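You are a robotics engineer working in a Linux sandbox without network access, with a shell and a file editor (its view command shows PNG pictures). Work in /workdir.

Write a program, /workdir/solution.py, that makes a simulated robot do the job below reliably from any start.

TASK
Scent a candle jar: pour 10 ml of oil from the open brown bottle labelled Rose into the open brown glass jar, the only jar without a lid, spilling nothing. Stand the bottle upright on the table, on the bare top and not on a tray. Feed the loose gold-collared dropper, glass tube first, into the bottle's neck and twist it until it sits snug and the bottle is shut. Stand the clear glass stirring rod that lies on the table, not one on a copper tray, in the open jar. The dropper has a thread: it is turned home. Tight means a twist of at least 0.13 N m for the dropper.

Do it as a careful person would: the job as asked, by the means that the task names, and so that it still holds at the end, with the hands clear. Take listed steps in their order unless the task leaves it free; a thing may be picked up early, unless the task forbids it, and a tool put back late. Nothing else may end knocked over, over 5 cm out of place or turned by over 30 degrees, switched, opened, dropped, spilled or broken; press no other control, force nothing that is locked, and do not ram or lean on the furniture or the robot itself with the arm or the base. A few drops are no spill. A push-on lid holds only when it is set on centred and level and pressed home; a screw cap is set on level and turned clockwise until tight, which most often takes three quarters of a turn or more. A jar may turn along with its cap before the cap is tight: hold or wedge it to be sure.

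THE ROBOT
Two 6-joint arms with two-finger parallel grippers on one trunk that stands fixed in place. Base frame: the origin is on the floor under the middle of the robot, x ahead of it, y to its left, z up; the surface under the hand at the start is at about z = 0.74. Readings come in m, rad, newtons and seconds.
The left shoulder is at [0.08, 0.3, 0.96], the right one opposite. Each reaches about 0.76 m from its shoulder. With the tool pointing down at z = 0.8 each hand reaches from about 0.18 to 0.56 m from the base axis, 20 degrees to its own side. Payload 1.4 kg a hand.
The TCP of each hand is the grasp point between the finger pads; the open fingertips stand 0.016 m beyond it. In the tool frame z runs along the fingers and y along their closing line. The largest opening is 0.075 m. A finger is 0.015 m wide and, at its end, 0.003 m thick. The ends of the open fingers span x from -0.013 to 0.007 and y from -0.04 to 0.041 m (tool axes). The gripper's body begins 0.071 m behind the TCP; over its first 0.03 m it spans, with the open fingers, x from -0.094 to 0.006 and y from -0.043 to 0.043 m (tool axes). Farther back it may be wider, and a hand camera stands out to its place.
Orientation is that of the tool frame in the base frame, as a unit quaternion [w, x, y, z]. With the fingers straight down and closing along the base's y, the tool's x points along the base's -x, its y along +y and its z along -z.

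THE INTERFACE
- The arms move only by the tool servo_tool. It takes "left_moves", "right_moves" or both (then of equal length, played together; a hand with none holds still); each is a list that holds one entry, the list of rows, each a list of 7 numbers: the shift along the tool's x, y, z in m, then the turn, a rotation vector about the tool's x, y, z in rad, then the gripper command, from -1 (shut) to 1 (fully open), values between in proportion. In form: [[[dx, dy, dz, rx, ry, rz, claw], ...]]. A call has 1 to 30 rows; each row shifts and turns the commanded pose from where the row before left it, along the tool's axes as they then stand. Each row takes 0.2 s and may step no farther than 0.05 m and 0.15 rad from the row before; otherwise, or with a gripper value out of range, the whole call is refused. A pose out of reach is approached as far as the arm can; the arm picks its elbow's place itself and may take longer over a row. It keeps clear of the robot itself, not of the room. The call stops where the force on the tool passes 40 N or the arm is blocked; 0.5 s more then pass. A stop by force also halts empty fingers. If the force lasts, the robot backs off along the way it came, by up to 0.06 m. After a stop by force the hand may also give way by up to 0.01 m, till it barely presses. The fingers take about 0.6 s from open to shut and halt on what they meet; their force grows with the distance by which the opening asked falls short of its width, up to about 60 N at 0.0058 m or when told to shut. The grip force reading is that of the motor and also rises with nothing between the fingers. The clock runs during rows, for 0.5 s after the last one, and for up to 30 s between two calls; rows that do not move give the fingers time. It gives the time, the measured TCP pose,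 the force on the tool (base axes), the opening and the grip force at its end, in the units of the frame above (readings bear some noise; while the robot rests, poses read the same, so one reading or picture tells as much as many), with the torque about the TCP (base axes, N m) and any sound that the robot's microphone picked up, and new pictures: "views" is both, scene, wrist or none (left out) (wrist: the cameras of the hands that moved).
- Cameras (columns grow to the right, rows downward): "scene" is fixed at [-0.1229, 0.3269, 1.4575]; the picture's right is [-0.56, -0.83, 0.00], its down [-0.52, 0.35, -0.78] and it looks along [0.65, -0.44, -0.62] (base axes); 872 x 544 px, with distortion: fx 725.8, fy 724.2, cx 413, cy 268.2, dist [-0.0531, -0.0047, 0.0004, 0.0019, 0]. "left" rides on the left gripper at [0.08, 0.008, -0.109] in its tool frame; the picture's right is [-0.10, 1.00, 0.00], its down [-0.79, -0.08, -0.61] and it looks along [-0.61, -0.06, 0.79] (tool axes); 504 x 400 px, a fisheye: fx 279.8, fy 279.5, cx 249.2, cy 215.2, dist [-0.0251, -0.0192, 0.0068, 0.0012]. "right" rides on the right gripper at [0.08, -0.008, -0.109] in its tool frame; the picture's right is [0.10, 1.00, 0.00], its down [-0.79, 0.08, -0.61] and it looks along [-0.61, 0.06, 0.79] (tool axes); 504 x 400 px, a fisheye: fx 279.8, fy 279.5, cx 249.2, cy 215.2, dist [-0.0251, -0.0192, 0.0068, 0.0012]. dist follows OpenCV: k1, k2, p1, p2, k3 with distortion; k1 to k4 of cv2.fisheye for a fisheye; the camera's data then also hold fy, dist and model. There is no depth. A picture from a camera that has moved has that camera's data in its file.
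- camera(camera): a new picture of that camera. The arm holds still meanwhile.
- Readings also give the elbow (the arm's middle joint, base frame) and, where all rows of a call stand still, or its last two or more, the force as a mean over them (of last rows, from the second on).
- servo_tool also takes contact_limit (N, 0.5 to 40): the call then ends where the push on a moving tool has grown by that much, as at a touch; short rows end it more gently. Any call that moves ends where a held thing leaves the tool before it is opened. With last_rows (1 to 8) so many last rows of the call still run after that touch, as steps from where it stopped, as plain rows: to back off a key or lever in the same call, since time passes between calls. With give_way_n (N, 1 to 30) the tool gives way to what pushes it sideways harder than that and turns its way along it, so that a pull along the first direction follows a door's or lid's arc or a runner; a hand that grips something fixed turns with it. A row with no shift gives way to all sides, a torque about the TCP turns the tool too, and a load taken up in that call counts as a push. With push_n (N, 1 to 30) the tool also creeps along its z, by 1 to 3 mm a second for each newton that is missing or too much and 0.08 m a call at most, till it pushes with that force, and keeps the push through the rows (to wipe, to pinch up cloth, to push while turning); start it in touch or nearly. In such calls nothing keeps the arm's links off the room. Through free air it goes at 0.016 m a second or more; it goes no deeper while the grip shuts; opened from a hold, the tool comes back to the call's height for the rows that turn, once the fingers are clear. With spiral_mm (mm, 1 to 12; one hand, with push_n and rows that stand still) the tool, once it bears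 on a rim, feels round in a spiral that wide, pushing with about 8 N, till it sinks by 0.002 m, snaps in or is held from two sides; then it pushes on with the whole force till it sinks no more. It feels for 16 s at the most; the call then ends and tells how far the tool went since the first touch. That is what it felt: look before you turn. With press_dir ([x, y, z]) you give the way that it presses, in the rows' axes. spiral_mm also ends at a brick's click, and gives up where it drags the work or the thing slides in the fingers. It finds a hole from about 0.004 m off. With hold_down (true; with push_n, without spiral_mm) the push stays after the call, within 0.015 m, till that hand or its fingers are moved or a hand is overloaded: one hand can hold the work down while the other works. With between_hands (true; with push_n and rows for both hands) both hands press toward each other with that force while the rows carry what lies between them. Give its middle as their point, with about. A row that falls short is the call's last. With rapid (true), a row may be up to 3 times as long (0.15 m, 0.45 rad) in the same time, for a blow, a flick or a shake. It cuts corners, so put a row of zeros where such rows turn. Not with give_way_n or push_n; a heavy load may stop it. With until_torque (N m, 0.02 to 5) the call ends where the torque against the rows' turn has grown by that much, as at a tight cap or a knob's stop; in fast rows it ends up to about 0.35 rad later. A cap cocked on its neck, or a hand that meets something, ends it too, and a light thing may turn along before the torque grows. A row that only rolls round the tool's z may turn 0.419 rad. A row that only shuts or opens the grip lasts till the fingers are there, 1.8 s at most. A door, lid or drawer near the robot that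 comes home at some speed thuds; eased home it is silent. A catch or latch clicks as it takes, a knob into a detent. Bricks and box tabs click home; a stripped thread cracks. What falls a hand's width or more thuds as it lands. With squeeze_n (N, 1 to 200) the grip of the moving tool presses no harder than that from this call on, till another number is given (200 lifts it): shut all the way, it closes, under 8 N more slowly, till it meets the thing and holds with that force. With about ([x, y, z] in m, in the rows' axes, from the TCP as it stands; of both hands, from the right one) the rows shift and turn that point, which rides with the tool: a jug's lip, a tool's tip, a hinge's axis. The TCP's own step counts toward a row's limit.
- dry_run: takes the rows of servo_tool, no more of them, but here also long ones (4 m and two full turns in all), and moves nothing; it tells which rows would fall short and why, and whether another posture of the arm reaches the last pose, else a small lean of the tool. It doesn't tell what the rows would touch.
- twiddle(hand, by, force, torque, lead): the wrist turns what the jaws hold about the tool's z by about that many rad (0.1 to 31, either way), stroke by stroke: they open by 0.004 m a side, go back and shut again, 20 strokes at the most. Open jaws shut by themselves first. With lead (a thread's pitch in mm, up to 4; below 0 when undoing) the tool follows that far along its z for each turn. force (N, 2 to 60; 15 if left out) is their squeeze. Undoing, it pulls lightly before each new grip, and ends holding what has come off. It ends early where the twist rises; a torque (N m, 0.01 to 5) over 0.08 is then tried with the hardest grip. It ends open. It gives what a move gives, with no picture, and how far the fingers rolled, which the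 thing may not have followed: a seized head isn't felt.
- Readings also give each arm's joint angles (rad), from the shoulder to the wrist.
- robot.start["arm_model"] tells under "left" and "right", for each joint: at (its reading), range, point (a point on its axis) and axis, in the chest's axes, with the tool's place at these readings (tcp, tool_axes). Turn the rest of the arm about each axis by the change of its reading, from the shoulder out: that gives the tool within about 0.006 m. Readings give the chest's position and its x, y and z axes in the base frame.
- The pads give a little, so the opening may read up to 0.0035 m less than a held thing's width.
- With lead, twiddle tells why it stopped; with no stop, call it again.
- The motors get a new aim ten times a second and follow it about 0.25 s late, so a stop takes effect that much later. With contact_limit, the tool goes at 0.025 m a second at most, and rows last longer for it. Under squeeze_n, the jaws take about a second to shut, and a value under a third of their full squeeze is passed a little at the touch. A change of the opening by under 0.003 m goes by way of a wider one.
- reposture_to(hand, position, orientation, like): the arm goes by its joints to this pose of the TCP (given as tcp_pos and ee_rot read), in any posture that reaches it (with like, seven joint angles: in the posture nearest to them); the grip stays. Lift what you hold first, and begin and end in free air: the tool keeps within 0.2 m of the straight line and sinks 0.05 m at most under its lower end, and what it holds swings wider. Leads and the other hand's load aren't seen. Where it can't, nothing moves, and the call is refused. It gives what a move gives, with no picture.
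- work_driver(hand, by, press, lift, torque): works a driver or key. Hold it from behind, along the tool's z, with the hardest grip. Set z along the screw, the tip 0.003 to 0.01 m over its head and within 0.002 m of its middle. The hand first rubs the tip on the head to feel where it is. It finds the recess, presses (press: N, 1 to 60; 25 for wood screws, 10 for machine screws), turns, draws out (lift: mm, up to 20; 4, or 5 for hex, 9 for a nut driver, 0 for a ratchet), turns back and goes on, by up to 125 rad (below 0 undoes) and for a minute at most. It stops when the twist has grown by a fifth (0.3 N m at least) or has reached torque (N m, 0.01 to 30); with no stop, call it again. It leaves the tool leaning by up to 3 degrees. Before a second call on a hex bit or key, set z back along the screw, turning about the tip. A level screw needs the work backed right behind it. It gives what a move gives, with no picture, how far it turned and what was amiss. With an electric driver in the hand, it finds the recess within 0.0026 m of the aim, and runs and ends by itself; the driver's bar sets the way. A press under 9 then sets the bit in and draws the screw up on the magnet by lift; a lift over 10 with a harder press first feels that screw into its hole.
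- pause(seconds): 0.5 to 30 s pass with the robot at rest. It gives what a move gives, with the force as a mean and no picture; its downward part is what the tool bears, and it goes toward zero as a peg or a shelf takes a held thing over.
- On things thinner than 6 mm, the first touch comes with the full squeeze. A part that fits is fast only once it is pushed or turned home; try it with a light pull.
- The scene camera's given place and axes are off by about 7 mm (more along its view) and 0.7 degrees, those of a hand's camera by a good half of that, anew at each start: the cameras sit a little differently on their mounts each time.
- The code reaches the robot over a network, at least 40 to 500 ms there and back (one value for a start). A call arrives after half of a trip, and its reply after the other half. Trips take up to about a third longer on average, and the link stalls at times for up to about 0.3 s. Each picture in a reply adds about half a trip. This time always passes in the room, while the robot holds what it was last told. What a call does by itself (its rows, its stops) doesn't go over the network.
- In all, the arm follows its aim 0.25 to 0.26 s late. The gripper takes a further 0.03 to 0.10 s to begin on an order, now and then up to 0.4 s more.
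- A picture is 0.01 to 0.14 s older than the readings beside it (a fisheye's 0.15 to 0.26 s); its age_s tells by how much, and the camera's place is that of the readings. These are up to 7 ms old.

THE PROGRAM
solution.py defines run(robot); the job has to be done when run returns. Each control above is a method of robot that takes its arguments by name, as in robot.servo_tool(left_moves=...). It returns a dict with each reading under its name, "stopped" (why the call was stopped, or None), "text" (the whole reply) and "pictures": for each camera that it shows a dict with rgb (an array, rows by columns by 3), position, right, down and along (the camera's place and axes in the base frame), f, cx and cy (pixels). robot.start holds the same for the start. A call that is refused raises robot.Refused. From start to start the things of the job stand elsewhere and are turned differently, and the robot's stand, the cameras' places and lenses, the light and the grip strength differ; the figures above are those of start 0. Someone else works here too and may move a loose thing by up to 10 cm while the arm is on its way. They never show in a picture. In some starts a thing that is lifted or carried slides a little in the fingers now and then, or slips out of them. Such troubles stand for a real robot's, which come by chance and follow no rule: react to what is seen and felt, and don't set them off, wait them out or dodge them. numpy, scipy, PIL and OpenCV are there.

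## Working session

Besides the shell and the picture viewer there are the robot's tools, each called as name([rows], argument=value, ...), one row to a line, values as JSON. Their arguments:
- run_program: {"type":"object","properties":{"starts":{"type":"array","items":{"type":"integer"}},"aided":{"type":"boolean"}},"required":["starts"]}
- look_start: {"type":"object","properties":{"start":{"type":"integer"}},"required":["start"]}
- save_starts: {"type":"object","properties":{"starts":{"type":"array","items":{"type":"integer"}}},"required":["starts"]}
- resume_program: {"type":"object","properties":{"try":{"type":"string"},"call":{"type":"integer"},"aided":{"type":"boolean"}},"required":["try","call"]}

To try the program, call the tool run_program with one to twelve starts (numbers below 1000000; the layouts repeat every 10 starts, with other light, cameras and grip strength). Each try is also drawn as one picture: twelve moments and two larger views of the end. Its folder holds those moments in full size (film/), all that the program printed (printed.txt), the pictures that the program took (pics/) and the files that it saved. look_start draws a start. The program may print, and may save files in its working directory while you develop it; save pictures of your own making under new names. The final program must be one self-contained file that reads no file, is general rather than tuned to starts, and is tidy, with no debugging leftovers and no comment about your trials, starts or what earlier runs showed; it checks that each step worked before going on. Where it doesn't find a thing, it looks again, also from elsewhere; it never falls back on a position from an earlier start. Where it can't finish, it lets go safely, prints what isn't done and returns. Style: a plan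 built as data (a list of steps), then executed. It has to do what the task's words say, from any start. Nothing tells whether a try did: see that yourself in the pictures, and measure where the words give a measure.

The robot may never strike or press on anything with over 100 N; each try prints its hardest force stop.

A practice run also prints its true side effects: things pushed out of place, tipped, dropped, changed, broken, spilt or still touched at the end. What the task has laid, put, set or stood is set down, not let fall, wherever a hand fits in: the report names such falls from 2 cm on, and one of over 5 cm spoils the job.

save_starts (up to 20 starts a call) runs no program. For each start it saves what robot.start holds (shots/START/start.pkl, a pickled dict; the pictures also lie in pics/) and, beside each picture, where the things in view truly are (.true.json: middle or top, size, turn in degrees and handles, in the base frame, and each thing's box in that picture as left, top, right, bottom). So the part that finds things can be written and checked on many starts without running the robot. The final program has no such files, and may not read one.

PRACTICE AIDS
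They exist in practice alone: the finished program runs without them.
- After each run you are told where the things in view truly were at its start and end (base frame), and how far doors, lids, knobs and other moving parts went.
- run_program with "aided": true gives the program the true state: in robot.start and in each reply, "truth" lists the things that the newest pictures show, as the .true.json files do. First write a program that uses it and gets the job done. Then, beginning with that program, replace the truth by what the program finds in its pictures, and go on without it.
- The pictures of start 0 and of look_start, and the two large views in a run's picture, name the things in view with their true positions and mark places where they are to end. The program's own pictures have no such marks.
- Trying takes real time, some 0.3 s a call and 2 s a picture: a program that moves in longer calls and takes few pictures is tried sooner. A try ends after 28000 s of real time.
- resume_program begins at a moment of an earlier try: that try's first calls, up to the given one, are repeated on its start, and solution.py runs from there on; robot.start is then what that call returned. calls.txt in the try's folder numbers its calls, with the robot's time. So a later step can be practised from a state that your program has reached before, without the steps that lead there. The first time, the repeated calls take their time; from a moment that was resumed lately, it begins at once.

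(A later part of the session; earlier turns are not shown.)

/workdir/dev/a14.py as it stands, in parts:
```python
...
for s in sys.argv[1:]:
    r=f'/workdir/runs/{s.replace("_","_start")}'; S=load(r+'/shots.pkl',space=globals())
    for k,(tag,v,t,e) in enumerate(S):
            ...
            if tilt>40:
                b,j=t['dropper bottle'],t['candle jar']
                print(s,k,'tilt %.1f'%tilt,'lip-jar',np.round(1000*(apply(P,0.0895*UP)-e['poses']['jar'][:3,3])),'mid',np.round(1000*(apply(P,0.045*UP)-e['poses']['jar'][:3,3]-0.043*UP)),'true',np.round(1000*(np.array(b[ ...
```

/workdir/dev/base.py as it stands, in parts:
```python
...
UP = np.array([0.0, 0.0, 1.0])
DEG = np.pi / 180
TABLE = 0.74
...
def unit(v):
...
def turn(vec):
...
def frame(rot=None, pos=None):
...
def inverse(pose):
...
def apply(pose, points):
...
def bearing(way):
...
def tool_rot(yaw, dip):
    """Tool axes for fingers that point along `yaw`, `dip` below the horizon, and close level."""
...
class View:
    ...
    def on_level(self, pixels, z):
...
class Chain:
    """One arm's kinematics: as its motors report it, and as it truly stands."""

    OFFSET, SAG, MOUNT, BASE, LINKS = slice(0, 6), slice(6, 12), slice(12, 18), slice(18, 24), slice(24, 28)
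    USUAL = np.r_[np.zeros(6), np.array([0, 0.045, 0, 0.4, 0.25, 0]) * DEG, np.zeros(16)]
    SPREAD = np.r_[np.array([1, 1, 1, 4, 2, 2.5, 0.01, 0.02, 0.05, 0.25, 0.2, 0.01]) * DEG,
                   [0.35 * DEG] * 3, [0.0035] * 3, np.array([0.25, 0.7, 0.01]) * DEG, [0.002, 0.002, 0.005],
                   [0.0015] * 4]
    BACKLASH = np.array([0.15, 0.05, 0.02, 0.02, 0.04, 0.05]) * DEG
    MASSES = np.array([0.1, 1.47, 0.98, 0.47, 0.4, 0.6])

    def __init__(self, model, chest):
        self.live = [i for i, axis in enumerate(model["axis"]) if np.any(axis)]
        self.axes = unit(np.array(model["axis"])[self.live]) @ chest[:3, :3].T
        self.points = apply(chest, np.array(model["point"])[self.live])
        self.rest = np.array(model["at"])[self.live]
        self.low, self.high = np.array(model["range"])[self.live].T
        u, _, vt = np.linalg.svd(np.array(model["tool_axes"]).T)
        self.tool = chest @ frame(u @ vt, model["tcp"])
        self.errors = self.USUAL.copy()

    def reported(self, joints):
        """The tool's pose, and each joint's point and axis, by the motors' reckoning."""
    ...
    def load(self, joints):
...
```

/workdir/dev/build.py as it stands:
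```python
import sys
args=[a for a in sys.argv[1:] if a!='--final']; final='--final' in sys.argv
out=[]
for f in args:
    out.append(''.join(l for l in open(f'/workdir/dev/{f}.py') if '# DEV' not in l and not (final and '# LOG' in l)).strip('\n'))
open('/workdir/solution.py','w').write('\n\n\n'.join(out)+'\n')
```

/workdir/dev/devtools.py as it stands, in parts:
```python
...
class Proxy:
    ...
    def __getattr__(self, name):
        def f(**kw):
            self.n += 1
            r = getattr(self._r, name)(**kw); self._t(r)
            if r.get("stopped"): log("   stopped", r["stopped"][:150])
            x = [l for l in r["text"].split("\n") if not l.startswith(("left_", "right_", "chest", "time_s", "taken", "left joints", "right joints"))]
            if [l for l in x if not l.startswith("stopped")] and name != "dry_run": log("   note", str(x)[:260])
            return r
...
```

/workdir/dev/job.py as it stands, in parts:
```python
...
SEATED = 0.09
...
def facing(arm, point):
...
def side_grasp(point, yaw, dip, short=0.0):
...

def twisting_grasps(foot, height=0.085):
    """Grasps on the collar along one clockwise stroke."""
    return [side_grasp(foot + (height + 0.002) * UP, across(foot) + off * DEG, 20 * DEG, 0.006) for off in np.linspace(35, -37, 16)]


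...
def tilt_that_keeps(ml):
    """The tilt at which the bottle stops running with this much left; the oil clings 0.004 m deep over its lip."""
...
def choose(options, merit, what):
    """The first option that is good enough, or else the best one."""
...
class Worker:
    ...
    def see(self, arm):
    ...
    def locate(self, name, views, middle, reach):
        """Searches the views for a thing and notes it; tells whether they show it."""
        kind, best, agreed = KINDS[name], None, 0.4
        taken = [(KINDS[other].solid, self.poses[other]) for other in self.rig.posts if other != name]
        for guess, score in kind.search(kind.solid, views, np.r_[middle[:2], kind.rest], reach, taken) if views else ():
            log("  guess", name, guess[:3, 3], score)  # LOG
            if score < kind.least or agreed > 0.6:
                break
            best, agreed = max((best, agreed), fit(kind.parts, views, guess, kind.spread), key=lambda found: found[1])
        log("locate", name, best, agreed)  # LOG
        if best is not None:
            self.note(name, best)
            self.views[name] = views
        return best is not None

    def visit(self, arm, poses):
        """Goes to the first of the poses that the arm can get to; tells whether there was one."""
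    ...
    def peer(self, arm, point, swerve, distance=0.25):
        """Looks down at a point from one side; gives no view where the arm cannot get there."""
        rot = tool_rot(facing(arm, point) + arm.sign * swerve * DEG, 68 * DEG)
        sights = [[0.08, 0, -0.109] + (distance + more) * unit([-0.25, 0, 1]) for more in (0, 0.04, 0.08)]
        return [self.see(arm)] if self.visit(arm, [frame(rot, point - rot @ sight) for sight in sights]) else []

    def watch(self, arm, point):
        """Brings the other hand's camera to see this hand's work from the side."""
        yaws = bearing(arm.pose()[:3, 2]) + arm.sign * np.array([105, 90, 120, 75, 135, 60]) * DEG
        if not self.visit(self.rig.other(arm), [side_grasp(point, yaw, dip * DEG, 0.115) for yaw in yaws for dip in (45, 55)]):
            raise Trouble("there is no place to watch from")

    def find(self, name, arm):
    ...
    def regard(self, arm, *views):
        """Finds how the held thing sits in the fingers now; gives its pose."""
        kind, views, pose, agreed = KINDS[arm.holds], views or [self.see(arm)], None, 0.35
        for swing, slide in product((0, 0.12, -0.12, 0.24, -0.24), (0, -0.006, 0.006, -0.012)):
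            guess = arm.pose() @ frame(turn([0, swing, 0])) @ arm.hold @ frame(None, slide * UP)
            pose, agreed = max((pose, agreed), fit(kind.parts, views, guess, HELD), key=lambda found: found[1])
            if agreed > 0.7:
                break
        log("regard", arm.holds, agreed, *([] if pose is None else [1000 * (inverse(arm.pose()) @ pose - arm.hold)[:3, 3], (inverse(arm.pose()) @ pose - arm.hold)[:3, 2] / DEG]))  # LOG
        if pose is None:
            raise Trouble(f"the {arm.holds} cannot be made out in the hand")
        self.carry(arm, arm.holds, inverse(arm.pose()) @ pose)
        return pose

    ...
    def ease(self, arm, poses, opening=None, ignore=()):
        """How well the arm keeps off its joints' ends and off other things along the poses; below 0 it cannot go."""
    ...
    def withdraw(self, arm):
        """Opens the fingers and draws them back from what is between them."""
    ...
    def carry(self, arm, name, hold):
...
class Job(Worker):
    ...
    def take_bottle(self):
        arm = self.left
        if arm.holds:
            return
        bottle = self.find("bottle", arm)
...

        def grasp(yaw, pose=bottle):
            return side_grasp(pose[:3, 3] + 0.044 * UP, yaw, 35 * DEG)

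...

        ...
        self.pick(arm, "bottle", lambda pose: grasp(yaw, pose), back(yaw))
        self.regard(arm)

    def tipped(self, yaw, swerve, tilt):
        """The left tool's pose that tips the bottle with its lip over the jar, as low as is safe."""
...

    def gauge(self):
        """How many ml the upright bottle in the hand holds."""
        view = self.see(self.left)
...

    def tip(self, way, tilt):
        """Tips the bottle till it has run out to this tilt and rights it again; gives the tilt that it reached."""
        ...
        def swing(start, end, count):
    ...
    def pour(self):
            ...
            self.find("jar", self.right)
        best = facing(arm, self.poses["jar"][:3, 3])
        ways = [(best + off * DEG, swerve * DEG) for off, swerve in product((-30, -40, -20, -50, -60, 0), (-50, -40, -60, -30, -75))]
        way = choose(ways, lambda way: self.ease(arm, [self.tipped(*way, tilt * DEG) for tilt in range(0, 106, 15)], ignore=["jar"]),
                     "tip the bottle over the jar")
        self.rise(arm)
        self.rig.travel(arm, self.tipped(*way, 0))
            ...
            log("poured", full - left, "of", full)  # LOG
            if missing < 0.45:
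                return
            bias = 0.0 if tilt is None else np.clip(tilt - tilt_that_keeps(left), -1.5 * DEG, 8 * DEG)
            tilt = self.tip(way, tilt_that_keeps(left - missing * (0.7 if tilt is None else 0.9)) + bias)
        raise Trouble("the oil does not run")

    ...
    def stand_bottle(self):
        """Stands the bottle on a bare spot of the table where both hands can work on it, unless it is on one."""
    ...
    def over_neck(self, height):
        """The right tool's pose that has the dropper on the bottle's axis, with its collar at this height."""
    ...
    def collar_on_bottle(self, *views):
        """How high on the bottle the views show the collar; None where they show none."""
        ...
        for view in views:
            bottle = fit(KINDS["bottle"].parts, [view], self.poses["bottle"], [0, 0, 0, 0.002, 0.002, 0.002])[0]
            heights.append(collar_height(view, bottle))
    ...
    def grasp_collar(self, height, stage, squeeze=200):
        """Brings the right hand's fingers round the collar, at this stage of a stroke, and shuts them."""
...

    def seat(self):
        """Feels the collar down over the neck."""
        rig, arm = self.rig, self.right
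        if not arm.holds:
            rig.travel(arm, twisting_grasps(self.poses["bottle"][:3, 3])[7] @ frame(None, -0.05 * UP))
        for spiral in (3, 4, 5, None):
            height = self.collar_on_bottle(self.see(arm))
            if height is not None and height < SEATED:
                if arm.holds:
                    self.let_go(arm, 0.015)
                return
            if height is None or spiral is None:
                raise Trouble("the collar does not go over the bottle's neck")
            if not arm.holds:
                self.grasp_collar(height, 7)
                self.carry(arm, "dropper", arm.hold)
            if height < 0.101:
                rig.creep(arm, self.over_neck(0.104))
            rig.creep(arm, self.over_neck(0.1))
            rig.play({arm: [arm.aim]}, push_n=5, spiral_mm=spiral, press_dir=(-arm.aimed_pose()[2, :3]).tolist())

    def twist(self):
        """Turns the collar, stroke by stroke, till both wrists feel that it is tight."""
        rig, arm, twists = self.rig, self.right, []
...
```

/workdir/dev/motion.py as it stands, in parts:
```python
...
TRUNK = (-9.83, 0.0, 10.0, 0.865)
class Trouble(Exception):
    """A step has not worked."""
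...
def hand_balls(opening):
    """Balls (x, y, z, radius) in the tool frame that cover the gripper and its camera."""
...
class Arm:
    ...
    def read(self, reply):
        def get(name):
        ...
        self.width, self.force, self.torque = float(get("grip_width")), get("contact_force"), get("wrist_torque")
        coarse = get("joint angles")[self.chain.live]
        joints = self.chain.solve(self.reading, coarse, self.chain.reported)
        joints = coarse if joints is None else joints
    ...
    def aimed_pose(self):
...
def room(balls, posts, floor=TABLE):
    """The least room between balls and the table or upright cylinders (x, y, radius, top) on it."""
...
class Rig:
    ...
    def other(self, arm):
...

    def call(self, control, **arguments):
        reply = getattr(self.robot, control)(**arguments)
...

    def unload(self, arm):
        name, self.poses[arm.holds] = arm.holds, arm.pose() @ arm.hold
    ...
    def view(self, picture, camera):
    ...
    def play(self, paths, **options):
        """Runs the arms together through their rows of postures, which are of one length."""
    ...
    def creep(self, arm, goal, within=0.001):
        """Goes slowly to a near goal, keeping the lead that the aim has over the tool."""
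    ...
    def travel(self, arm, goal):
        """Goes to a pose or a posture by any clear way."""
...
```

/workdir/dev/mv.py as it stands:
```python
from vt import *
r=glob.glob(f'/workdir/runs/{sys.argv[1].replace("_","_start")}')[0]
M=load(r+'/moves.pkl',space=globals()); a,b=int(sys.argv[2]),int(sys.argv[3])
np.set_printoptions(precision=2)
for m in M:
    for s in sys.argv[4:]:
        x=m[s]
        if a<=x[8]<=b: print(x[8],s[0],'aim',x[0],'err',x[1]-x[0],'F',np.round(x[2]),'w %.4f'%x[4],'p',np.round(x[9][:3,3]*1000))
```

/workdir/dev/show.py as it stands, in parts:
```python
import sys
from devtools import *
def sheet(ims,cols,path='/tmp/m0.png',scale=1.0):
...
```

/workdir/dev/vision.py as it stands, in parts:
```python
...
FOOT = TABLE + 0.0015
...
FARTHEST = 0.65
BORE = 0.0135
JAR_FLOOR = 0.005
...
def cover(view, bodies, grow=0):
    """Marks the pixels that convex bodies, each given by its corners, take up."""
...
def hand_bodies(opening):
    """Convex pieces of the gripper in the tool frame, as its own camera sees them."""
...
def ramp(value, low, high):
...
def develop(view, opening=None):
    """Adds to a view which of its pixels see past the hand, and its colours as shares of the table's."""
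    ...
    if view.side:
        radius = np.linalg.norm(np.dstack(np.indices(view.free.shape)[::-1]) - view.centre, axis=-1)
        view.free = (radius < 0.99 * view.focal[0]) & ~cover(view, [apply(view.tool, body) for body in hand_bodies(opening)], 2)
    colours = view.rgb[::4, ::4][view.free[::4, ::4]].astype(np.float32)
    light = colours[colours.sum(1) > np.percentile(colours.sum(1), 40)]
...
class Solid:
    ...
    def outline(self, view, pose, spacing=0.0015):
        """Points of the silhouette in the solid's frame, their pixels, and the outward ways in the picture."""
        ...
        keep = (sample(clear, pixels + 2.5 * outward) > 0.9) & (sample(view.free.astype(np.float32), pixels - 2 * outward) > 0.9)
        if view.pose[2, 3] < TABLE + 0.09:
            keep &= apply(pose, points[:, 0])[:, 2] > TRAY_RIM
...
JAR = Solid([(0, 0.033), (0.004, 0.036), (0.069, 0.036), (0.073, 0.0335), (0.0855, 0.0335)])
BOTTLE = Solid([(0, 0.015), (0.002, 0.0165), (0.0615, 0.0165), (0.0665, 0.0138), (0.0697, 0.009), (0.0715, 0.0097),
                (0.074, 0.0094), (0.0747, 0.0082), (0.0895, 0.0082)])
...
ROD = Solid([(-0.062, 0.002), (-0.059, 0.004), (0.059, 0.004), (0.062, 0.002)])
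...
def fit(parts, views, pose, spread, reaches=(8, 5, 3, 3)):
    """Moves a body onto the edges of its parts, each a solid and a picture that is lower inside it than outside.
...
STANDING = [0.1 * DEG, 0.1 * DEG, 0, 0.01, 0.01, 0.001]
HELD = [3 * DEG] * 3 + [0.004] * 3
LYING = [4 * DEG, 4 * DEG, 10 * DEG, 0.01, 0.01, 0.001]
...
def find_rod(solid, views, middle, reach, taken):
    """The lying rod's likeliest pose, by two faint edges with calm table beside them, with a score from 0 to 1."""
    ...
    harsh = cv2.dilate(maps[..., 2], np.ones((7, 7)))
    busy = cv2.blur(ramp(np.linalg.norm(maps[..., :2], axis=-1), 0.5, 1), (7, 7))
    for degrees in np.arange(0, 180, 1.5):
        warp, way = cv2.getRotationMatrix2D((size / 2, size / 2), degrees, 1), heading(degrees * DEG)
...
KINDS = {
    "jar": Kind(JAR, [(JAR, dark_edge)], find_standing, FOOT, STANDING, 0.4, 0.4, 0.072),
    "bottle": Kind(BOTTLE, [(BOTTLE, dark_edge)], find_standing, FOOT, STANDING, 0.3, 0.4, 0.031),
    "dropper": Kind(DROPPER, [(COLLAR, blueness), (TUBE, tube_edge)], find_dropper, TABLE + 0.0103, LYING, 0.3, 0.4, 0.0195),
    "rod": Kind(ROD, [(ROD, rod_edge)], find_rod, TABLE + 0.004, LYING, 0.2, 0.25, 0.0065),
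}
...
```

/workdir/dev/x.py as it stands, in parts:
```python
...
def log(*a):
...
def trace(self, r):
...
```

View /tmp/m0.png

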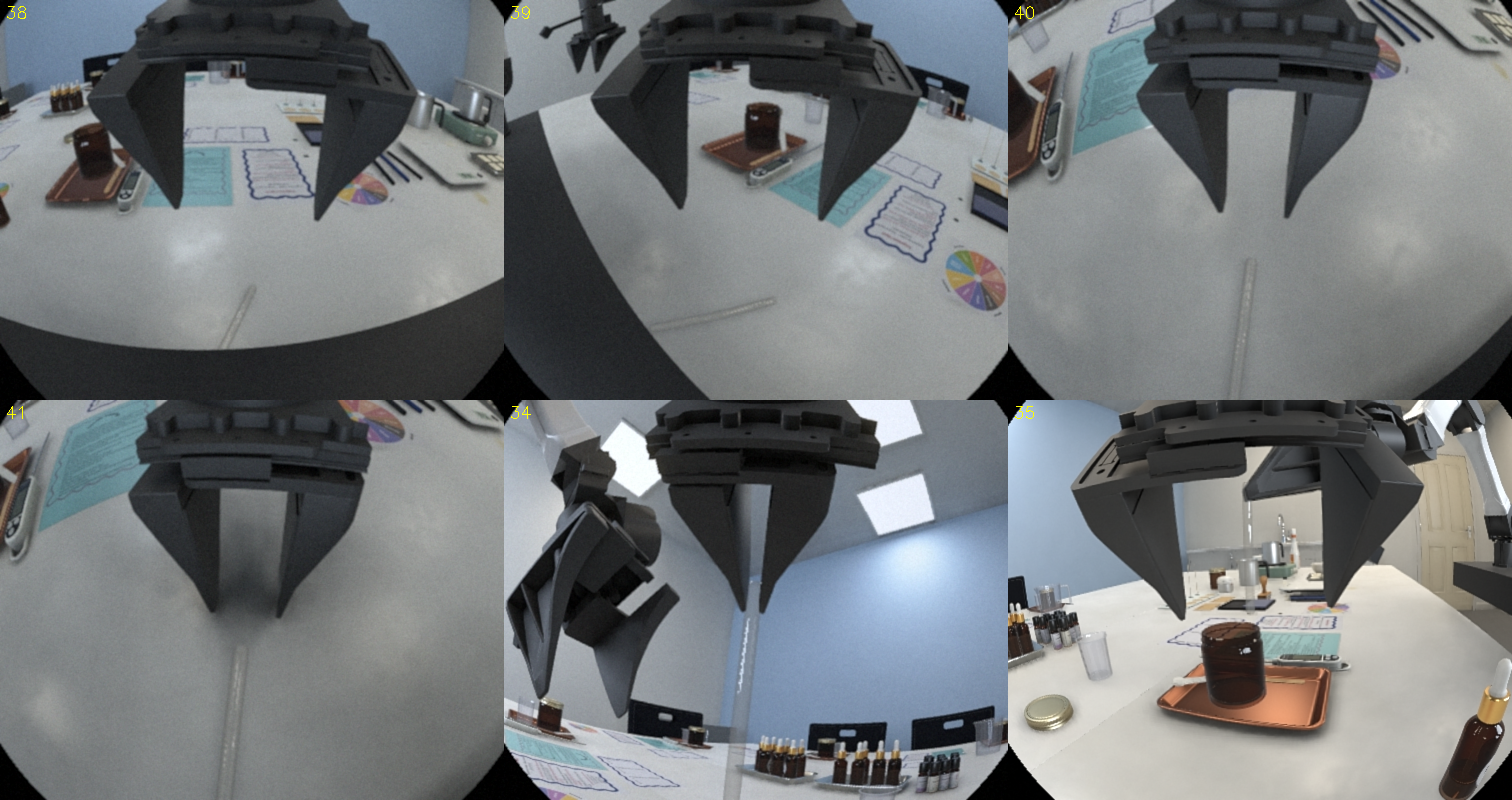

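```bash
cd /workdir/dev; export OMP_NUM_THREADS=1; cat > a15.py <<'E'
from vt import *
for s in range(10):
    r=f'/workdir/runs/022_start{s}'; S=load(r+'/shots.pkl',space=globals())
    for k,(tag,v,t,e) in enumerate(S):
        h=e['hold']['left']; what=None
        if any(h[0]=='rod' for h in e['hold'].values()) and not e['hold'][v.side][0] and tag=='sight': what='rodwatch'
        if h[0]=='bottle' and v.side=='left' and (h[2]@h[1])[2,2]<0.7: what='dry'
        if not what: continue
        develop(v,e['width']); p=e['poses']['jar']
        a,ga=fit(KINDS['jar'].parts,[v],p,[0,0,0,.002,.002,.0005]); b,gb=fit(KINDS['jar'].parts,[v],p,[0,0,0,.005,.005,.004],(14,8,5,3,3))
        print(s,k,what,len(JAR.outline(v,p)[0]),np.round(1000*(a-p)[:3,3],1),'%.2f'%ga,np.round(1000*(b-p)[:3,3],1),'%.2f'%gb)
E
python3 a15.py; grep "jar" ../runs/022_start3/log.txt | grep -v "guess\|choose" | cut -c1-100 | head -12
```

```text
0 6 dry 132 [1.1 1.7 0.4] 0.70 [ 6.5 -0.9 -5.3] 0.65
0 8 dry 132 [ 2.   1.6 -0. ] 0.56 [ 6.2 -0.8 -4.3] 0.71
0 10 dry 132 [ 4.5  0.2 -0.3] 0.61 [ 5.9 -0.7 -3.9] 0.70
0 34 rodwatch 270 [-0.3  1.6  0.7] 0.79 [-0.4  0.9  1.2] 0.79
1 6 dry 139 [-1.   0.9  0. ] 0.58 [  5.4  -1.1 -12.3] 0.80
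1 8 dry 136 [-0.2  1.5  0.1] 0.55 [ 6.3 -0.3 -4.9] 0.66
1 10 dry 134 [-0.8  1.2  0.1] 0.54 [  5.8  -0.6 -11.5] 0.63
2 6 dry 140 [ 4.2  0.6 -0.1] 0.62 [3.  0.6 4.6] 0.63
2 8 dry 119 [ 3.2  0.8 -0.1] 0.59 [ 5.3  1.  -7.4] 0.84
3 6 dry 134 [-0.6  1.7  0.1] 0.80 [-0.7  1.9  0.5] 0.80
3 8 dry 132 [-0.6  1.6  0. ] 0.76 [ 4.7 -1.6 -5.2] 0.76
3 40 rodwatch 270 [ 1.2 -0.7  0.8] 0.84 [1.  0.1 1.4] 0.85
4 6 dry 141 [ 0.3 -0.2  0. ] 0.72 [  6.   -3.5 -11.7] 0.76
4 8 dry 139 [ 3.8 -1.2 -0. ] 0.54 [ 5.2 -3.1 -5.8] 0.66
4 10 dry 138 [-0.9 -0.1 -0. ] 0.65 [  4.9  -3.1 -12. ] 0.72
4 39 rodwatch 270 [ 0.6  1.1 -0.1] 0.89 [ 0.7  1.  -0.2] 0.89
5 6 dry 134 [-0.3  0.9  0. ] 0.60 [ 4.8 -1.9 -5.4] 0.68
5 8 dry 130 [ 3.9 -0.9 -0.3] 0.60 [ 5.5 -2.3 -5.9] 0.72
5 10 dry 129 [-0.5  0.7  0.1] 0.63 [ 5.4 -2.6 -5.9] 0.73
5 52 rodwatch 267 [ 0.4 -0.9  0.2] 0.88 [ 0.4 -0.8  0.3] 0.88
6 6 dry 143 [ 3.3  0.9 -0.2] 0.60 [ 4.6 -0.5 -5.7] 0.71
6 8 dry 141 [ 1.9  1.3 -0.6] 0.41 [ 5.2 -1.2 -5.2] 0.69
7 6 dry 142 [ 3.4 -0.4 -0.1] 0.57 [  5.   -2.  -11.8] 0.77
7 8 dry 140 [ 4.2 -0.8 -0.2] 0.67 [ 5.6 -1.9 -5.4] 0.69
7 10 dry 142 [ 3.4 -0.6  0.1] 0.60 [ 5.  -1.8 -6.6] 0.69
7 39 rodwatch 268 [-0.5 -0.3 -0.6] 0.87 [-0.1 -1.  -1.2] 0.87
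8 6 dry 134 [-1.   0.5 -0.1] 0.71 [ 4.4 -2.8 -7.4] 0.68
8 8 dry 133 [-0.9  0.8  0.1] 0.72 [ 4.9 -2.6 -6.1] 0.65
8 10 dry 132 [-0.8  0.6  0.3] 0.68 [  5.2  -2.8 -12. ] 0.67
8 36 rodwatch 270 [-1.2  0.8  0.2] 0.84 [-1.3  1.   0.4] 0.84
9 6 dry 138 [ 2.8  0.8 -0.4] 0.53 [ 4.8 -0.6 -4.4] 0.70
9 8 dry 135 [ 3.8 -0.  -0.1] 0.61 [ 5.3 -1.3 -6.4] 0.73
9 10 dry 134 [ 3.7 -0.4 -0.1] 0.63 [ 5.1 -1.3 -5.1] 0.66
9 37 rodwatch 268 [-0.3  0.1 -0.2] 0.86 [-0.2 -0.1 -0.4] 0.86
[47/-1] locate jar [[-0.     0.     1.   ] [ 0.608  0.06   0.742]] 0.8119
[53/1] locate jar [[0.    0.    1.   ] [0.608 0.06  0.742]] 0.7661
[72/5] confirm jar [ 0.595 -0.783 -0.044] 0.8288
[85/7] confirm jar [ 0.188  0.289 -0.115] 0.8369
[98/9] confirm jar [ 0.279 -0.443  0.171] 0.844
[227/27] locate jar [[-0.    -0.     1.   ] [ 0.564  0.097  0.742]] 0.4062
[322/35] confirm jar [-0.445  1.02   0.286] 0.2127
[322/35] TROUBLE the jar is not where it was
[332/37] locate jar [[-0.001 -0.     1.   ] [ 0.607  0.061  0.742]] 0.7824
[335/38] locate jar [[ 0.    -0.     1.   ] [ 0.607  0.061  0.741]] 0.8697
[341/40] confirm jar [ 1.225 -0.719  0.771] 0.8407
[353/40] locate jar None 0.4
```

```bash
cd /workdir/dev; export OMP_NUM_THREADS=1; python3 mv.py 022_2 344 348 right; grep "out of reach" ../runs/022_start*/log.txt | cut -c1-330; cat offline.py | head -30; python3 - <<'E'
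from vt import *
J=load('/workdir/runs/022_start2/twist.ck',space=globals())[1]
c=J.right.chain; print(c.low,c.high,c.rest); print(c.points)
for q3 in (0,.1,.2,.3,.4,.6):
    q=c.rest.copy(); q[2]=q3; P=c.reported(q)[1]; print(q3,np.linalg.norm(P[3]-P[1]))
E
```

```text
344 r aim [-0.46  0.01  2.    0.96  1.57 -0.03] err [ 0.01  0.   -0.03  0.02  0.02  0.01] F [ 2. -0. -0.] w 0.0749 p [ 317. -425.  940.]
345 r aim [-0.46  0.01  2.    0.96  1.57 -0.03] err [ 0.01  0.   -0.03  0.02  0.02  0.01] F [ 2. -0.  0.] w 0.0749 p [ 317. -425.  940.]
346 r aim [1.04 1.17 0.28 1.38 1.61 0.17] err [0. 0. 0. 0. 0. 0.] F [-0.  0.  2.] w 0.0749 p [322. 178. 912.]
347 r aim [1.04 1.17 0.28 1.38 1.61 0.17] err [-0.   -0.02  0.06 -0.03  0.    0.  ] F [-2. -3. -1.] w 0.0749 p [322. 177. 908.]
348 r aim [-0.46  0.01  2.    0.96  1.57 -0.03] err [ 0.01 -0.01  0.    0.01  0.03  0.01] F [6. 0. 2.] w 0.0749 p [ 310. -424.  933.]
../runs/022_start2/log.txt:[346/38]    note ["right hand out of reach, approached as far as the arm can: row 28 (row 28: the arm can't take that pose from this posture; short by 0.011 m and 0.017 rad)"]
from show import *
from calib import *
import glob,json,os,types
def pics(run):
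    for f in sorted(glob.glob(f'/workdir/runs/{run}/pics/*.json')):
        p=json.load(open(f)); p['rgb']=cv2.imread(f[:-4]+'png')[...,::-1].copy(); k,c=os.path.basename(f)[:-5].split('_'); yield int(k),c,p
def truth(n):
    return {x['name']:x for c in ['scene','left','right'] for x in json.load(open(f'/workdir/shots/{n%10}/pics/000_{c}.true.json'))['things']}
if __name__=='__main__':
  for run in sys.argv[1:]:
    n=int(run.split('start')[1]); st=pickle.load(open(f'/workdir/shots/{n}/start.pkl','rb'))
    rig=Rig(types.SimpleNamespace(start=st)); S=rig.survey
    for k,c,p in sorted(pics(run),key=lambda t:(t[0],t[1]!='scene')):
        v=rig.view(p,c)
        if v.side:
            a=rig.arms[c]; v.play=np.clip(a.joints-v.joints,-Chain.BACKLASH,Chain.BACKLASH); a.aim=a.joints=v.joints; S.place(v)
        S.add(v)
    t={}
    for p in S.pairs:
        k=''.join(sorted((S.views[i].side or 's')[0] for i in p[:2])); t[k]=t.get(k,0)+1
    np.set_printoptions(precision=2)
    print(run,t,S.tied('left'),S.tied('right'),'prior',np.array([np.sum(((c.errors-c.USUAL)/c.SPREAD)**2) for c in S.chains.values()]),end=' ')
    for a in rig.arms.values():
        o=rig.other(a); o.joints=o.chain.rest
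        q=a.chain.solve(frame(tool_rot(a.sign*-60*DEG,44*DEG),[0.54,-0.13*a.sign,0.92]),a.chain.rest)
        print(a.side,'margin %.2f'%a.chain.margin(q),'clear %.3f'%(rig.clearance(a,q) if q is not None else 9),end=' ')
    print()
    dump(S.views,f'/tmp/{run}.views')
[-2.5831 -1.5359  0.0349 -1.5359  0.0349 -2.0595] [3.0194 2.0595 3.0543 1.5359 3.1067 2.0595] [-0.0045  0.469   1.6258  1.057   1.5636 -0.0056]
[[ 0.06   -0.2999  0.9191]
 [ 0.08   -0.3     0.96  ]
 [ 0.1993 -0.3005  1.1955]
 [ 0.4415 -0.3016  1.1249]
 [ 0.4802 -0.3018  1.0505]
 [ 0.4404 -0.3014  1.0156]]
0 0.5125583564623296
0.1 0.5150085897531664
0.2 0.5161722392101122
0.3 0.5160463917907627
0.4 0.5146313625355048
0.6 0.5079511465226281
```

```bash
cd /workdir/dev; export OMP_NUM_THREADS=1; python3 - <<'E'
from vt import *
for s in (0,2,3,8):
    J=load(f'/workdir/runs/022_start{s}/take_bottle.ck',space=globals())[1]
    best=facing(J.left,J.poses['jar'][:3,3]); print(s)
    for sw in (-75,-60,-50,-40,-30,-20):
        pose=J.tipped(best-30*DEG,sw*DEG,92*DEG); lip=apply(pose@J.left.hold,BOTTLE.height*UP); b=hand_balls(0.031)
        r=room(np.c_[apply(pose,b[:,:3]),b[:,3]],[(*lip[:2],0,lip[2]-0.007)])
        print('  ',sw,'room %.1f lipz %.0f'%(1000*r,1000*(lip[2]-0.827)),[round(J.ease(J.left,[J.tipped(best+o*DEG,sw*DEG,t*DEG) for t in range(0,106,15)],ignore=['jar']),2) for o in (0,-20,-30,-40,-50,-60)])
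E
```

```text
0
   -75 room 0.7 lipz 58 [0.85, 0.56, 0.49, 0.44, 0.39, 0.35]
   -60 room 5.9 lipz 53 [0.66, 1.0, 0.99, 0.6, 0.32, 0.09]
   -50 room 8.7 lipz 48 [-1.0, 1.0, 1.0, 1.0, 0.71, 0.28]
   -40 room 11.0 lipz 42 [-1.0, -1.0, 1.0, 1.0, 1.0, 0.87]
   -30 room 12.6 lipz 37 [-1.0, -1.0, -1.0, 0.13, 1.0, 1.0]
   -20 room 13.8 lipz 31 [-1.0, -1.0, -1.0, -1.0, -1.0, 0.71]
2
   -75 room -4.4 lipz 61 [0.43, 0.35, 0.34, 0.33, 0.32, 0.32]
   -60 room -0.5 lipz 59 [-1.0, 0.81, 0.86, 0.46, 0.2, 0.01]
   -50 room 2.6 lipz 56 [-1.0, -1.0, 0.88, 1.0, 0.6, 0.16]
   -40 room 5.6 lipz 53 [-1.0, -1.0, -1.0, 1.0, 1.0, 0.81]
   -30 room 8.1 lipz 48 [-1.0, -1.0, -1.0, -1.0, -1.0, 1.0]
   -20 room 10.2 lipz 43 [-1.0, -1.0, -1.0, -1.0, -1.0, -1.0]
3
   -75 room -0.9 lipz 58 [0.78, 0.52, 0.46, 0.41, 0.37, -1.0]
   -60 room 4.3 lipz 54 [-1.0, 1.0, 0.9, 0.54, 0.27, -1.0]
   -50 room 7.2 lipz 49 [-1.0, -1.0, 1.0, 1.0, 0.63, -1.0]
   -40 room 9.6 lipz 44 [-1.0, -1.0, -1.0, 1.0, 1.0, -1.0]
   -30 room 11.4 lipz 39 [-1.0, -1.0, -1.0, -1.0, -1.0, -1.0]
   -20 room 12.6 lipz 33 [-1.0, -1.0, -1.0, -1.0, -1.0, -1.0]
8
   -75 room -2.2 lipz 59 [0.86, 0.55, 0.48, 0.42, 0.38, 0.34]
   -60 room 3.1 lipz 55 [0.43, 1.0, 0.98, 0.59, 0.31, 0.08]
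   -50 room 6.1 lipz 51 [-1.0, 0.88, 1.0, 1.0, 0.69, 0.26]
   -40 room 8.6 lipz 46 [-1.0, -1.0, 0.7, 1.0, 1.0, 0.85]
   -30 room 10.5 lipz 40 [-1.0, -1.0, -1.0, -1.0, 1.0, 1.0]
   -20 room 11.8 lipz 35 [-1.0, -1.0, -1.0, -1.0, -1.0, -1.0]
```

```bash
cd /workdir/dev; export OMP_NUM_THREADS=1; cat > a16.py <<'E'
from vt import *
for s in sys.argv[1:]:
    r=f'/workdir/runs/{s.replace("_","_start")}'; S=load(r+'/shots.pkl',space=globals())
    for k,(tag,v,t,e) in enumerate(S):
        h=e['hold']['left']
        if h[0]=='bottle' and v.side=='left':
            develop(v,e['width']); b=t['dropper bottle']; out=[]
            for sw in (0,0.1,-0.1):
                P=h[2]@frame(turn([0,sw,0]))@h[1]; o=[]
                for i in range(3):
                    P,g=fit(KINDS['bottle'].parts,[v],P,HELD); H=inverse(h[2])@P
                    o.append('%.1f'%(np.arctan2(-H[2,2],-H[0,2])/DEG))
                out.append(' '.join(o)+' (%.2f t%.1f)'%(g,np.arccos(P[2,2])/DEG))
            print(s,k,'true',b.get('tilt'),' | '.join(out))
E
python3 a16.py 022_2 022_1 022_7
```

```text
022_2 4 true 9 36.3 37.2 37.9 (0.37 t1.9) | 31.5 33.3 35.3 (0.37 t0.8) | 41.1 41.6 42.5 (0.45 t6.4)
022_2 5 true 2 45.2 45.6 45.7 (0.88 t1.8) | 42.5 44.5 45.5 (0.89 t1.6) | 47.3 46.4 46.0 (0.88 t2.2)
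022_2 6 true 76 44.2 43.7 43.5 (0.79 t78.9) | 41.0 41.9 42.4 (0.79 t79.6) | 48.4 46.7 46.1 (0.83 t77.3)
022_2 7 true 3 46.8 47.7 48.0 (0.89 t3.8) | 44.0 46.8 47.8 (0.89 t3.6) | 48.7 48.3 48.2 (0.89 t4.0)
022_2 8 true 81 47.3 47.4 47.5 (0.87 t81.3) | 45.1 46.6 47.2 (0.88 t81.5) | 50.6 48.3 47.7 (0.87 t81.2)
022_2 9 true 0 48.0 48.2 48.2 (0.87 t1.0) | 45.4 47.2 47.9 (0.87 t0.7) | 51.0 50.4 48.9 (0.88 t1.6)
022_2 10 true 1 48.2 48.3 48.4 (0.93 t0.2) | 45.9 47.5 48.1 (0.93 t0.6) | 52.0 51.2 50.8 (0.93 t2.2)
022_1 4 true 2 35.6 35.7 35.7 (0.89 t1.2) | 34.2 35.2 35.6 (0.89 t1.2) | 37.8 36.3 35.9 (0.90 t1.2)
022_1 5 true 2 34.8 34.6 34.5 (0.92 t1.5) | 33.4 34.4 34.4 (0.92 t1.5) | 36.1 34.8 34.6 (0.92 t1.3)
022_1 6 true 78 35.2 35.3 35.3 (0.88 t77.9) | 33.6 34.9 35.3 (0.87 t77.9) | 36.7 35.8 35.5 (0.88 t77.8)
022_1 7 true 1 34.5 34.2 34.2 (0.92 t1.0) | 33.3 33.9 34.1 (0.91 t1.0) | 36.0 34.6 34.3 (0.92 t0.9)
022_1 8 true 80 34.4 34.5 34.5 (0.85 t80.0) | 33.2 34.2 34.4 (0.85 t80.1) | 36.2 35.0 34.7 (0.86 t79.9)
022_1 9 true 0 34.2 34.1 34.0 (0.93 t0.2) | 32.9 33.7 33.9 (0.94 t0.3) | 35.6 34.4 34.0 (0.93 t0.2)
022_1 10 true 81 34.6 34.7 34.7 (0.87 t80.5) | 33.2 34.3 34.6 (0.87 t80.6) | 36.0 35.0 34.8 (0.87 t80.4)
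022_1 11 true 1 34.0 33.8 33.8 (0.92 t1.0) | 32.8 33.6 33.8 (0.93 t1.0) | 35.4 34.2 33.9 (0.92 t0.9)
022_1 12 true 1 34.0 34.0 34.0 (0.96 t0.8) | 32.8 33.8 33.9 (0.95 t0.9) | 35.4 34.2 34.0 (0.95 t0.8)
022_7 4 true 2 36.4 36.5 36.6 (0.87 t1.2) | 34.7 36.0 36.4 (0.88 t1.2) | 38.4 37.1 36.8 (0.87 t1.3)
022_7 5 true 2 35.3 35.0 34.8 (0.90 t1.8) | 33.9 34.6 34.8 (0.89 t1.8) | 36.8 35.3 34.9 (0.90 t1.7)
022_7 6 true 79 35.1 35.1 35.1 (0.84 t78.5) | 33.9 34.8 35.1 (0.84 t78.6) | 36.8 35.5 35.2 (0.84 t78.4)
022_7 7 true 1 35.2 35.1 35.1 (0.89 t0.1) | 33.7 34.6 34.9 (0.88 t0.3) | 36.9 35.5 35.3 (0.89 t0.2)
022_7 8 true 80 35.0 34.9 34.9 (0.85 t79.9) | 33.6 34.6 34.9 (0.85 t79.9) | 36.7 35.4 35.1 (0.86 t79.7)
022_7 9 true 0 34.9 35.0 34.9 (0.88 t0.3) | 33.3 34.3 34.8 (0.88 t0.3) | 36.8 35.7 35.3 (0.88 t0.3)
022_7 10 true 80 35.2 35.2 35.1 (0.85 t80.1) | 33.7 34.8 35.1 (0.85 t80.2) | 36.5 35.5 35.3 (0.85 t80.1)
022_7 11 true 1 35.0 35.0 35.1 (0.88 t0.2) | 33.4 34.6 35.0 (0.88 t0.3) | 36.8 35.6 35.2 (0.88 t0.1)
022_7 12 true 1 35.5 35.5 35.6 (0.96 t0.2) | 34.0 35.0 35.4 (0.96 t0.2) | 36.9 35.8 35.7 (0.96 t0.3)
```

```bash
cd /workdir/runs; for s in 0 1 2 3 4 5 6 7 8 9; do echo $s $(grep -h "poured\|\] tilt" 022_start$s/log.txt | awk '{ if ($2=="tilt") printf "(%s) ", $4; else printf "%s ", $3; if ($2=="poured") f=$5} END {print "of", f}'); done; grep -h twists 022_*/log.txt | sed 's/.*twists//' | python3 -c "
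import sys
for l in sys.stdin:
    a,b=l.split(']'); v=[float(x) for x in a.strip(' [').split()]; print(len(v),'med %.3f'%sorted(v[:8])[4],'max before',max(v[:-3]),v[-5:],b.strip())"
```

```text
0 0 (91.39) 7.1 (93.06) 9.161 (94) 10.31 of 20.1
1 0 (91.6) 8.016 (93.1) 9.275 (93.77) 10.76 of 20.1
2 0 (91.86) 4.351 (95) 9.962 of 19.64
3 0 (91.65) 6.985 (93.59) 9.733 of 20.33
4 0 (91.5) 7.443 (93.25) 9.046 (94.03) 10.42 of 20.1
5 0 (91.68) 8.13 (92.9) 9.39 (93.43) 10.42 of 20.1
6 0 (91.7) 7.901 (93.09) 9.733 of 20.1
7 0 (91.44) 7.672 (92.53) 9.275 (92.82) 9.619 of 20.21
8 0 (92.1) 8.588 (93.01) 9.161 (93.78) 9.962 of 19.87
9 0 (91.49) 7.672 (92.96) 9.504 (93.2) 9.962 of 20.1
28 med 0.065 max before 0.225 [0.11, 0.225, 0.33, 0.205, 0.565] 403.2
28 med 0.075 max before 0.265 [0.15, 0.265, 0.225, 0.205, 0.405] 403.2
28 med 0.080 max before 0.2 [0.1, 0.2, 0.305, 0.245, 0.405] 403.2
26 med 0.070 max before 0.105 [0.055, 0.05, 0.085, 0.19, 0.445] 374.4
29 med 0.055 max before 0.25 [0.17, 0.25, 0.225, 0.19, 0.36] 417.6
26 med 0.065 max before 0.105 [0.07, 0.09, 0.13, 0.255, 0.315] 374.4
26 med 0.060 max before 0.105 [0.07, 0.09, 0.115, 0.195, 0.405] 374.4
26 med 0.080 max before 0.12 [0.055, 0.115, 0.11, 0.255, 0.39] 374.4
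26 med 0.055 max before 0.09 [0.09, 0.025, 0.145, 0.275, 0.36] 374.4
26 med 0.085 max before 0.12 [0.1, 0.075, 0.17, 0.26, 0.405] 374.4
```

```bash
cd /workdir/dev; cp job.py job_v3.py; cat > ed.py <<'E'
def sub(f,*pairs):
    p=f'/workdir/dev/{f}.py'; s=open(p).read()
    for a,b in zip(pairs[::2],pairs[1::2]):
        assert s.count(a)==1,(f,s.count(a),a[:70]); s=s.replace(a,b)
    open(p,'w').write(s)
def block(f,start,end,new):
    p=f'/workdir/dev/{f}.py'; s=open(p).read(); assert s.count(start)==1,(f,start); i=s.index(start); j=s.index(end,i+1)
    open(p,'w').write(s[:i]+new+s[j:])
E
python3 - <<'E'
from ed import *
sub('base','''        self.low, self.high = np.array(model["range"])[self.live].T
''','''        self.low, self.high = np.array(model["range"])[self.live].T
        self.low[2] = self.STRAIGHTEST
''','''    MASSES = np.array([0.1, 1.47, 0.98, 0.47, 0.4, 0.6])
''','''    MASSES = np.array([0.1, 1.47, 0.98, 0.47, 0.4, 0.6])
    STRAIGHTEST = 0.55
''')
block('motion','    def call(self, control','    def unload','''    def send(self, control, **arguments):
        try:
            reply = getattr(self.robot, control)(**arguments)
        except self.robot.Refused as refusal:
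            return {"stopped": str(refusal)}
        self.resting = control == "pause"
        for arm in self.arms.values():
            arm.read(reply)
        trace(self, reply)  # LOG
        return reply

    def call(self, control, **arguments):
        """Uses a control. Where that shifts an arm's aim by itself, the aim is set anew to where the arm is."""
        reply, feeling = self.send(control, **arguments), "spiral_mm" in arguments
        stopped = reply["stopped"] or ("it fell short" if "out of reach" in reply["text"] else None)
        for arm in self.arms.values():
            if (stopped or feeling) and f"{arm.side}_moves" in arguments:
                arm.aim = arm.joints
                self.send("reposture_to", hand=arm.side, **arm.stance)
        for arm in self.arms.values():
            if arm.holds and arm.width < 0.003:
                raise Trouble(f"the {self.unload(arm)} has slipped out of the fingers")
        if stopped and not feeling:
            raise Trouble(f"a move was stopped: {stopped}")

''')
sub('motion','''        coarse = get("joint angles")[self.chain.live]
''','''        self.stance = {"position": get("tcp_pos").tolist(), "orientation": get("ee_rot").tolist(), "like": get("joint angles").tolist()}
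        coarse = get("joint angles")[self.chain.live]
''')
sub('vision','BORE = 0.0135','BORE = 0.0138',
'''        radius = np.linalg.norm(np.dstack(np.indices(view.free.shape)[::-1]) - view.centre, axis=-1)
        view.free = (radius < 0.99 * view.focal[0]) & ~cover(view, [apply(view.tool, body) for body in hand_bodies(opening)], 2)
''','''        pixels = np.dstack(np.indices(view.free.shape)[::-1])
        view.free = np.linalg.norm(pixels - view.centre, axis=-1) < 0.99 * view.focal[0]
        view.free &= ~cover(view, [apply(view.tool, body) for body in hand_bodies(opening)], 2)
        if view.pose[0, 3] < 0.2:
            view.free &= view.on_level(pixels, TRUNK[3])[..., 0] > TRUNK[0] + TRUNK[2] + 0.005
''','''        if view.pose[2, 3] < TABLE + 0.09:''','''        if view.pose[2, 3] < TABLE + 0.09 and pose[2, 2] > 0.9:''',
'''    busy = cv2.blur(ramp(np.linalg.norm(maps[..., :2], axis=-1), 0.5, 1), (7, 7))
''','''    harsh -= 0.15 * ramp(weights[..., 0], 0.3, 0)
    busy = cv2.blur(ramp(np.linalg.norm(maps[..., :2], axis=-1), 0.5, 1), (7, 7))
''',
'find_standing, FOOT, STANDING, 0.4, 0.4, 0.072','find_standing, FOOT, STANDING, 0.4, 0.5, 0.072',
'find_standing, FOOT, STANDING, 0.3, 0.4, 0.031','find_standing, FOOT, STANDING, 0.3, 0.35, 0.031',
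'LYING, 0.2, 0.25, 0.0065','LYING, 0.2, 0.3, 0.0065')
sub('job','kind, best, agreed = KINDS[name], None, 0.4','kind, best, agreed = KINDS[name], None, KINDS[name].sure + 0.1',
'''        rot = tool_rot(facing(arm, point) + arm.sign * swerve * DEG, 68 * DEG)
        sights = [[0.08, 0, -0.109] + (distance + more) * unit([-0.25, 0, 1]) for more in (0, 0.04, 0.08)]
        return [self.see(arm)] if self.visit(arm, [frame(rot, point - rot @ sight) for sight in sights]) else []
''','''        dips = np.interp(point[0], [0.24, 0.34], [92, 68]), 60, 48
        rots = [tool_rot(facing(arm, point) + arm.sign * swerve * DEG, dip * DEG) for dip in dips]
        sights = [[0.08, 0, -0.109] + (distance + more) * unit([-0.25, 0, 1]) for more in (0, 0.04, 0.08)]
        return [self.see(arm)] if self.visit(arm, [frame(rot, point - rot @ sight) for rot in rots for sight in sights]) else []
''','''        yaws = bearing(arm.pose()[:3, 2]) + arm.sign * np.array([105, 90, 120, 75, 135, 60]) * DEG
        if not self.visit(self.rig.other(arm), [side_grasp(point, yaw, dip * DEG, 0.115) for yaw in yaws for dip in (45, 55)]):
''','''        yaws = bearing(arm.pose()[:3, 2]) + arm.sign * np.array([105, 90, 120, 75, 135, 60]) * DEG
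        places = [side_grasp(point, yaw, dip * DEG, short) for short, yaw, dip in product((0.115, 0.16, 0.21), yaws, (45, 55, 30))]
        if not self.visit(self.rig.other(arm), places):
''','''        for swing, slide in product((0, 0.12, -0.12, 0.24, -0.24), (0, -0.006, 0.006, -0.012)):
            guess = arm.pose() @ frame(turn([0, swing, 0])) @ arm.hold @ frame(None, slide * UP)
            pose, agreed = max((pose, agreed), fit(kind.parts, views, guess, HELD), key=lambda found: found[1])
            if agreed > 0.7:
                break
''','''        for count, (slide, swing) in enumerate(product((0, -0.006, 0.006, -0.012), (0, 0.12, -0.12, 0.24, -0.24))):
            guess = arm.pose() @ frame(turn([0, swing, 0])) @ arm.hold @ frame(None, slide * UP)
            pose, agreed = max((pose, agreed), fit(kind.parts, views, guess, HELD), key=lambda found: found[1])
            if agreed > 0.83 - 0.02 * count:
                break
''','''            return side_grasp(pose[:3, 3] + 0.044 * UP, yaw, 35 * DEG)''','''            return side_grasp(pose[:3, 3] + 0.043 * UP, yaw, 35 * DEG, 0.006)''',
'''    def gauge(self):
        """How many ml the upright bottle in the hand holds."""''','''    def stream_room(self, way):
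        """How far from the hand the oil falls."""
        pose, balls = self.tipped(*way, 92 * DEG), hand_balls(self.left.width)
        x, y, z = apply(pose @ self.left.hold, BOTTLE.height * UP)
        return room(np.c_[apply(pose, balls[:, :3]), balls[:, 3]], [(x, y, 0, z - 0.007)])

    def pouring_way(self):
        """The hand's yaw and the way from it that the bottle tips. A bottle that sits too badly is put down."""
        def merit(way):
            poses = (self.tipped(*way, tilt * DEG) for tilt in range(0, 106, 15))
            clear = (self.stream_room(way) - 0.0075) / 0.008
            return min(clear, self.ease(self.left, list(poses), ignore=["jar"])) if clear > 0 else 0

        best = facing(self.left, self.poses["jar"][:3, 3])
        ways = [(best + off * DEG, swerve * DEG) for swerve, off in product((-40, -50, -30, -60), (-40, -50, -30, -60, -20, 0))]
        try:
            return choose(ways, merit, "tip the bottle over the jar")
        except Trouble:
            self.stand_bottle()
            raise

    def gauge(self):
        """How many ml the upright bottle in the hand held at first, and holds now."""''',
'''            self.regard(arm)
            swing(dry''','''            view = self.see(arm)
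            self.regard(arm, view)
            log("dry", self.stream_room(way), fit(KINDS["jar"].parts, [view], self.poses["jar"], NEARBY)[1])  # LOG
            if self.stream_room(way) < 0.007 or fit(KINDS["jar"].parts, [view], self.poses["jar"], NEARBY)[1] < 0.35:
                raise Trouble("the oil would not fall clear into the jar")
            swing(dry''',
'''        best = facing(arm, self.poses["jar"][:3, 3])
        ways = [(best + off * DEG, swerve * DEG) for off, swerve in product((-30, -40, -20, -50, -60, 0), (-50, -40, -60, -30, -75))]
        way = choose(ways, lambda way: self.ease(arm, [self.tipped(*way, tilt * DEG) for tilt in range(0, 106, 15)], ignore=["jar"]),
                     "tip the bottle over the jar")
''','''        way = self.pouring_way()
''','if missing < 0.45:','if missing < 0.5:',
'''            tilt = self.tip(way, tilt_that_keeps(left - missing * (0.7 if tilt is None else 0.9)) + bias)''',
'''            share = 0.65 if tilt is None else np.interp(missing, [0.5, 2.5, 6], [0.4, 0.9, 0.8])
            tilt = self.tip(way, tilt_that_keeps(left - share * missing) + bias)''',
'self.poses["bottle"], [0, 0, 0, 0.002, 0.002, 0.002])','self.poses["bottle"], NEARBY)')
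sub('vision','HELD = [','NEARBY = [0, 0, 0, 0.002, 0.002, 0.002]\nHELD = [')
block('job','    def seat(self):','    def twist','''    def seat(self):
        """Feels the collar down over the neck, lets go and looks whether it sits."""
        rig, arm = self.rig, self.right
        for spiral in (3, 4, 4, 5, 5):
            if not arm.holds:
                rig.travel(arm, twisting_grasps(self.poses["bottle"][:3, 3])[7] @ frame(None, -0.05 * UP))
                height = self.collar_on_bottle(self.see(arm))
                if height is None:
                    break
                if height < SEATED:
                    return
                self.grasp_collar(height, 7)
                self.carry(arm, "dropper", arm.hold)
            rig.creep(arm, self.over_neck(0.1))
            rig.play({arm: [arm.aim]}, push_n=5, spiral_mm=spiral, press_dir=(-arm.aimed_pose()[2, :3]).tolist())
            log("felt", (arm.pose() @ arm.hold - self.poses["bottle"])[2, 3])  # LOG
            if (arm.pose() @ arm.hold - self.poses["bottle"])[2, 3] < SEATED + 0.003:
                self.withdraw(arm)
            else:
                rig.creep(arm, self.over_neck(0.104))
        raise Trouble("the collar does not go over the bottle's neck")

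''')
sub('devtools','"taken", "left','"stops so far", "stopped in", "taken", "left')
E
python3 build.py base survey motion vision job devtools x e7; export OMP_NUM_THREADS=1; cat > a17.py <<'E'
from vt import *
S=load('/workdir/runs/022_start6/shots.pkl',space=globals())
vs=[develop(S[k][1],S[k][3]['width']) for k in (38,39)]
print([v.pose[:3,3] for v in vs])
for g,sc in find_rod(ROD,vs,np.array([0.275,-0.156,0.744]),0.19,[]): p,a=fit(KINDS['rod'].parts,vs,g,LYING); print(g[:3,3],sc,p[:3,3],a)
sheet([(v.rgb*np.where(v.free[...,None],1,[1,.5,.5])).astype(np.uint8)[::-1,::-1].copy() for v in vs],2)
E
python3 a17.py
```

```text
[array([ 0.1209, -0.1401,  0.9686]), array([ 0.1639, -0.2579,  0.9716])]
[ 0.239  -0.1433  0.744 ] 0.44358277320861816 [ 0.2408 -0.1396  0.7441] 0.7171314741035857
```

View /tmp/m0.png

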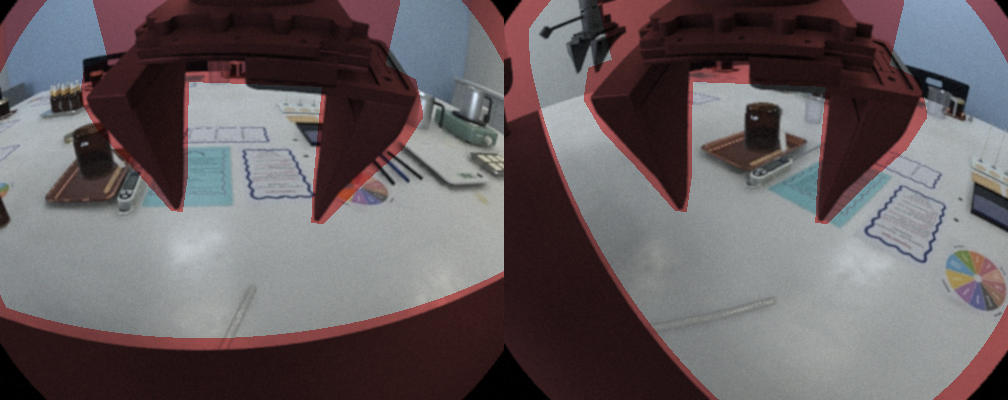

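```bash
cd /workdir/dev; python3 - <<'E'
from ed import *
sub('vision','if view.pose[0, 3] < 0.2:','if view.pose[0, 3] < 0.2 and view.pose[2, 3] > TRUNK[3]:')
E
python3 build.py base survey motion vision job devtools x e7
```

```text
(no output)
```

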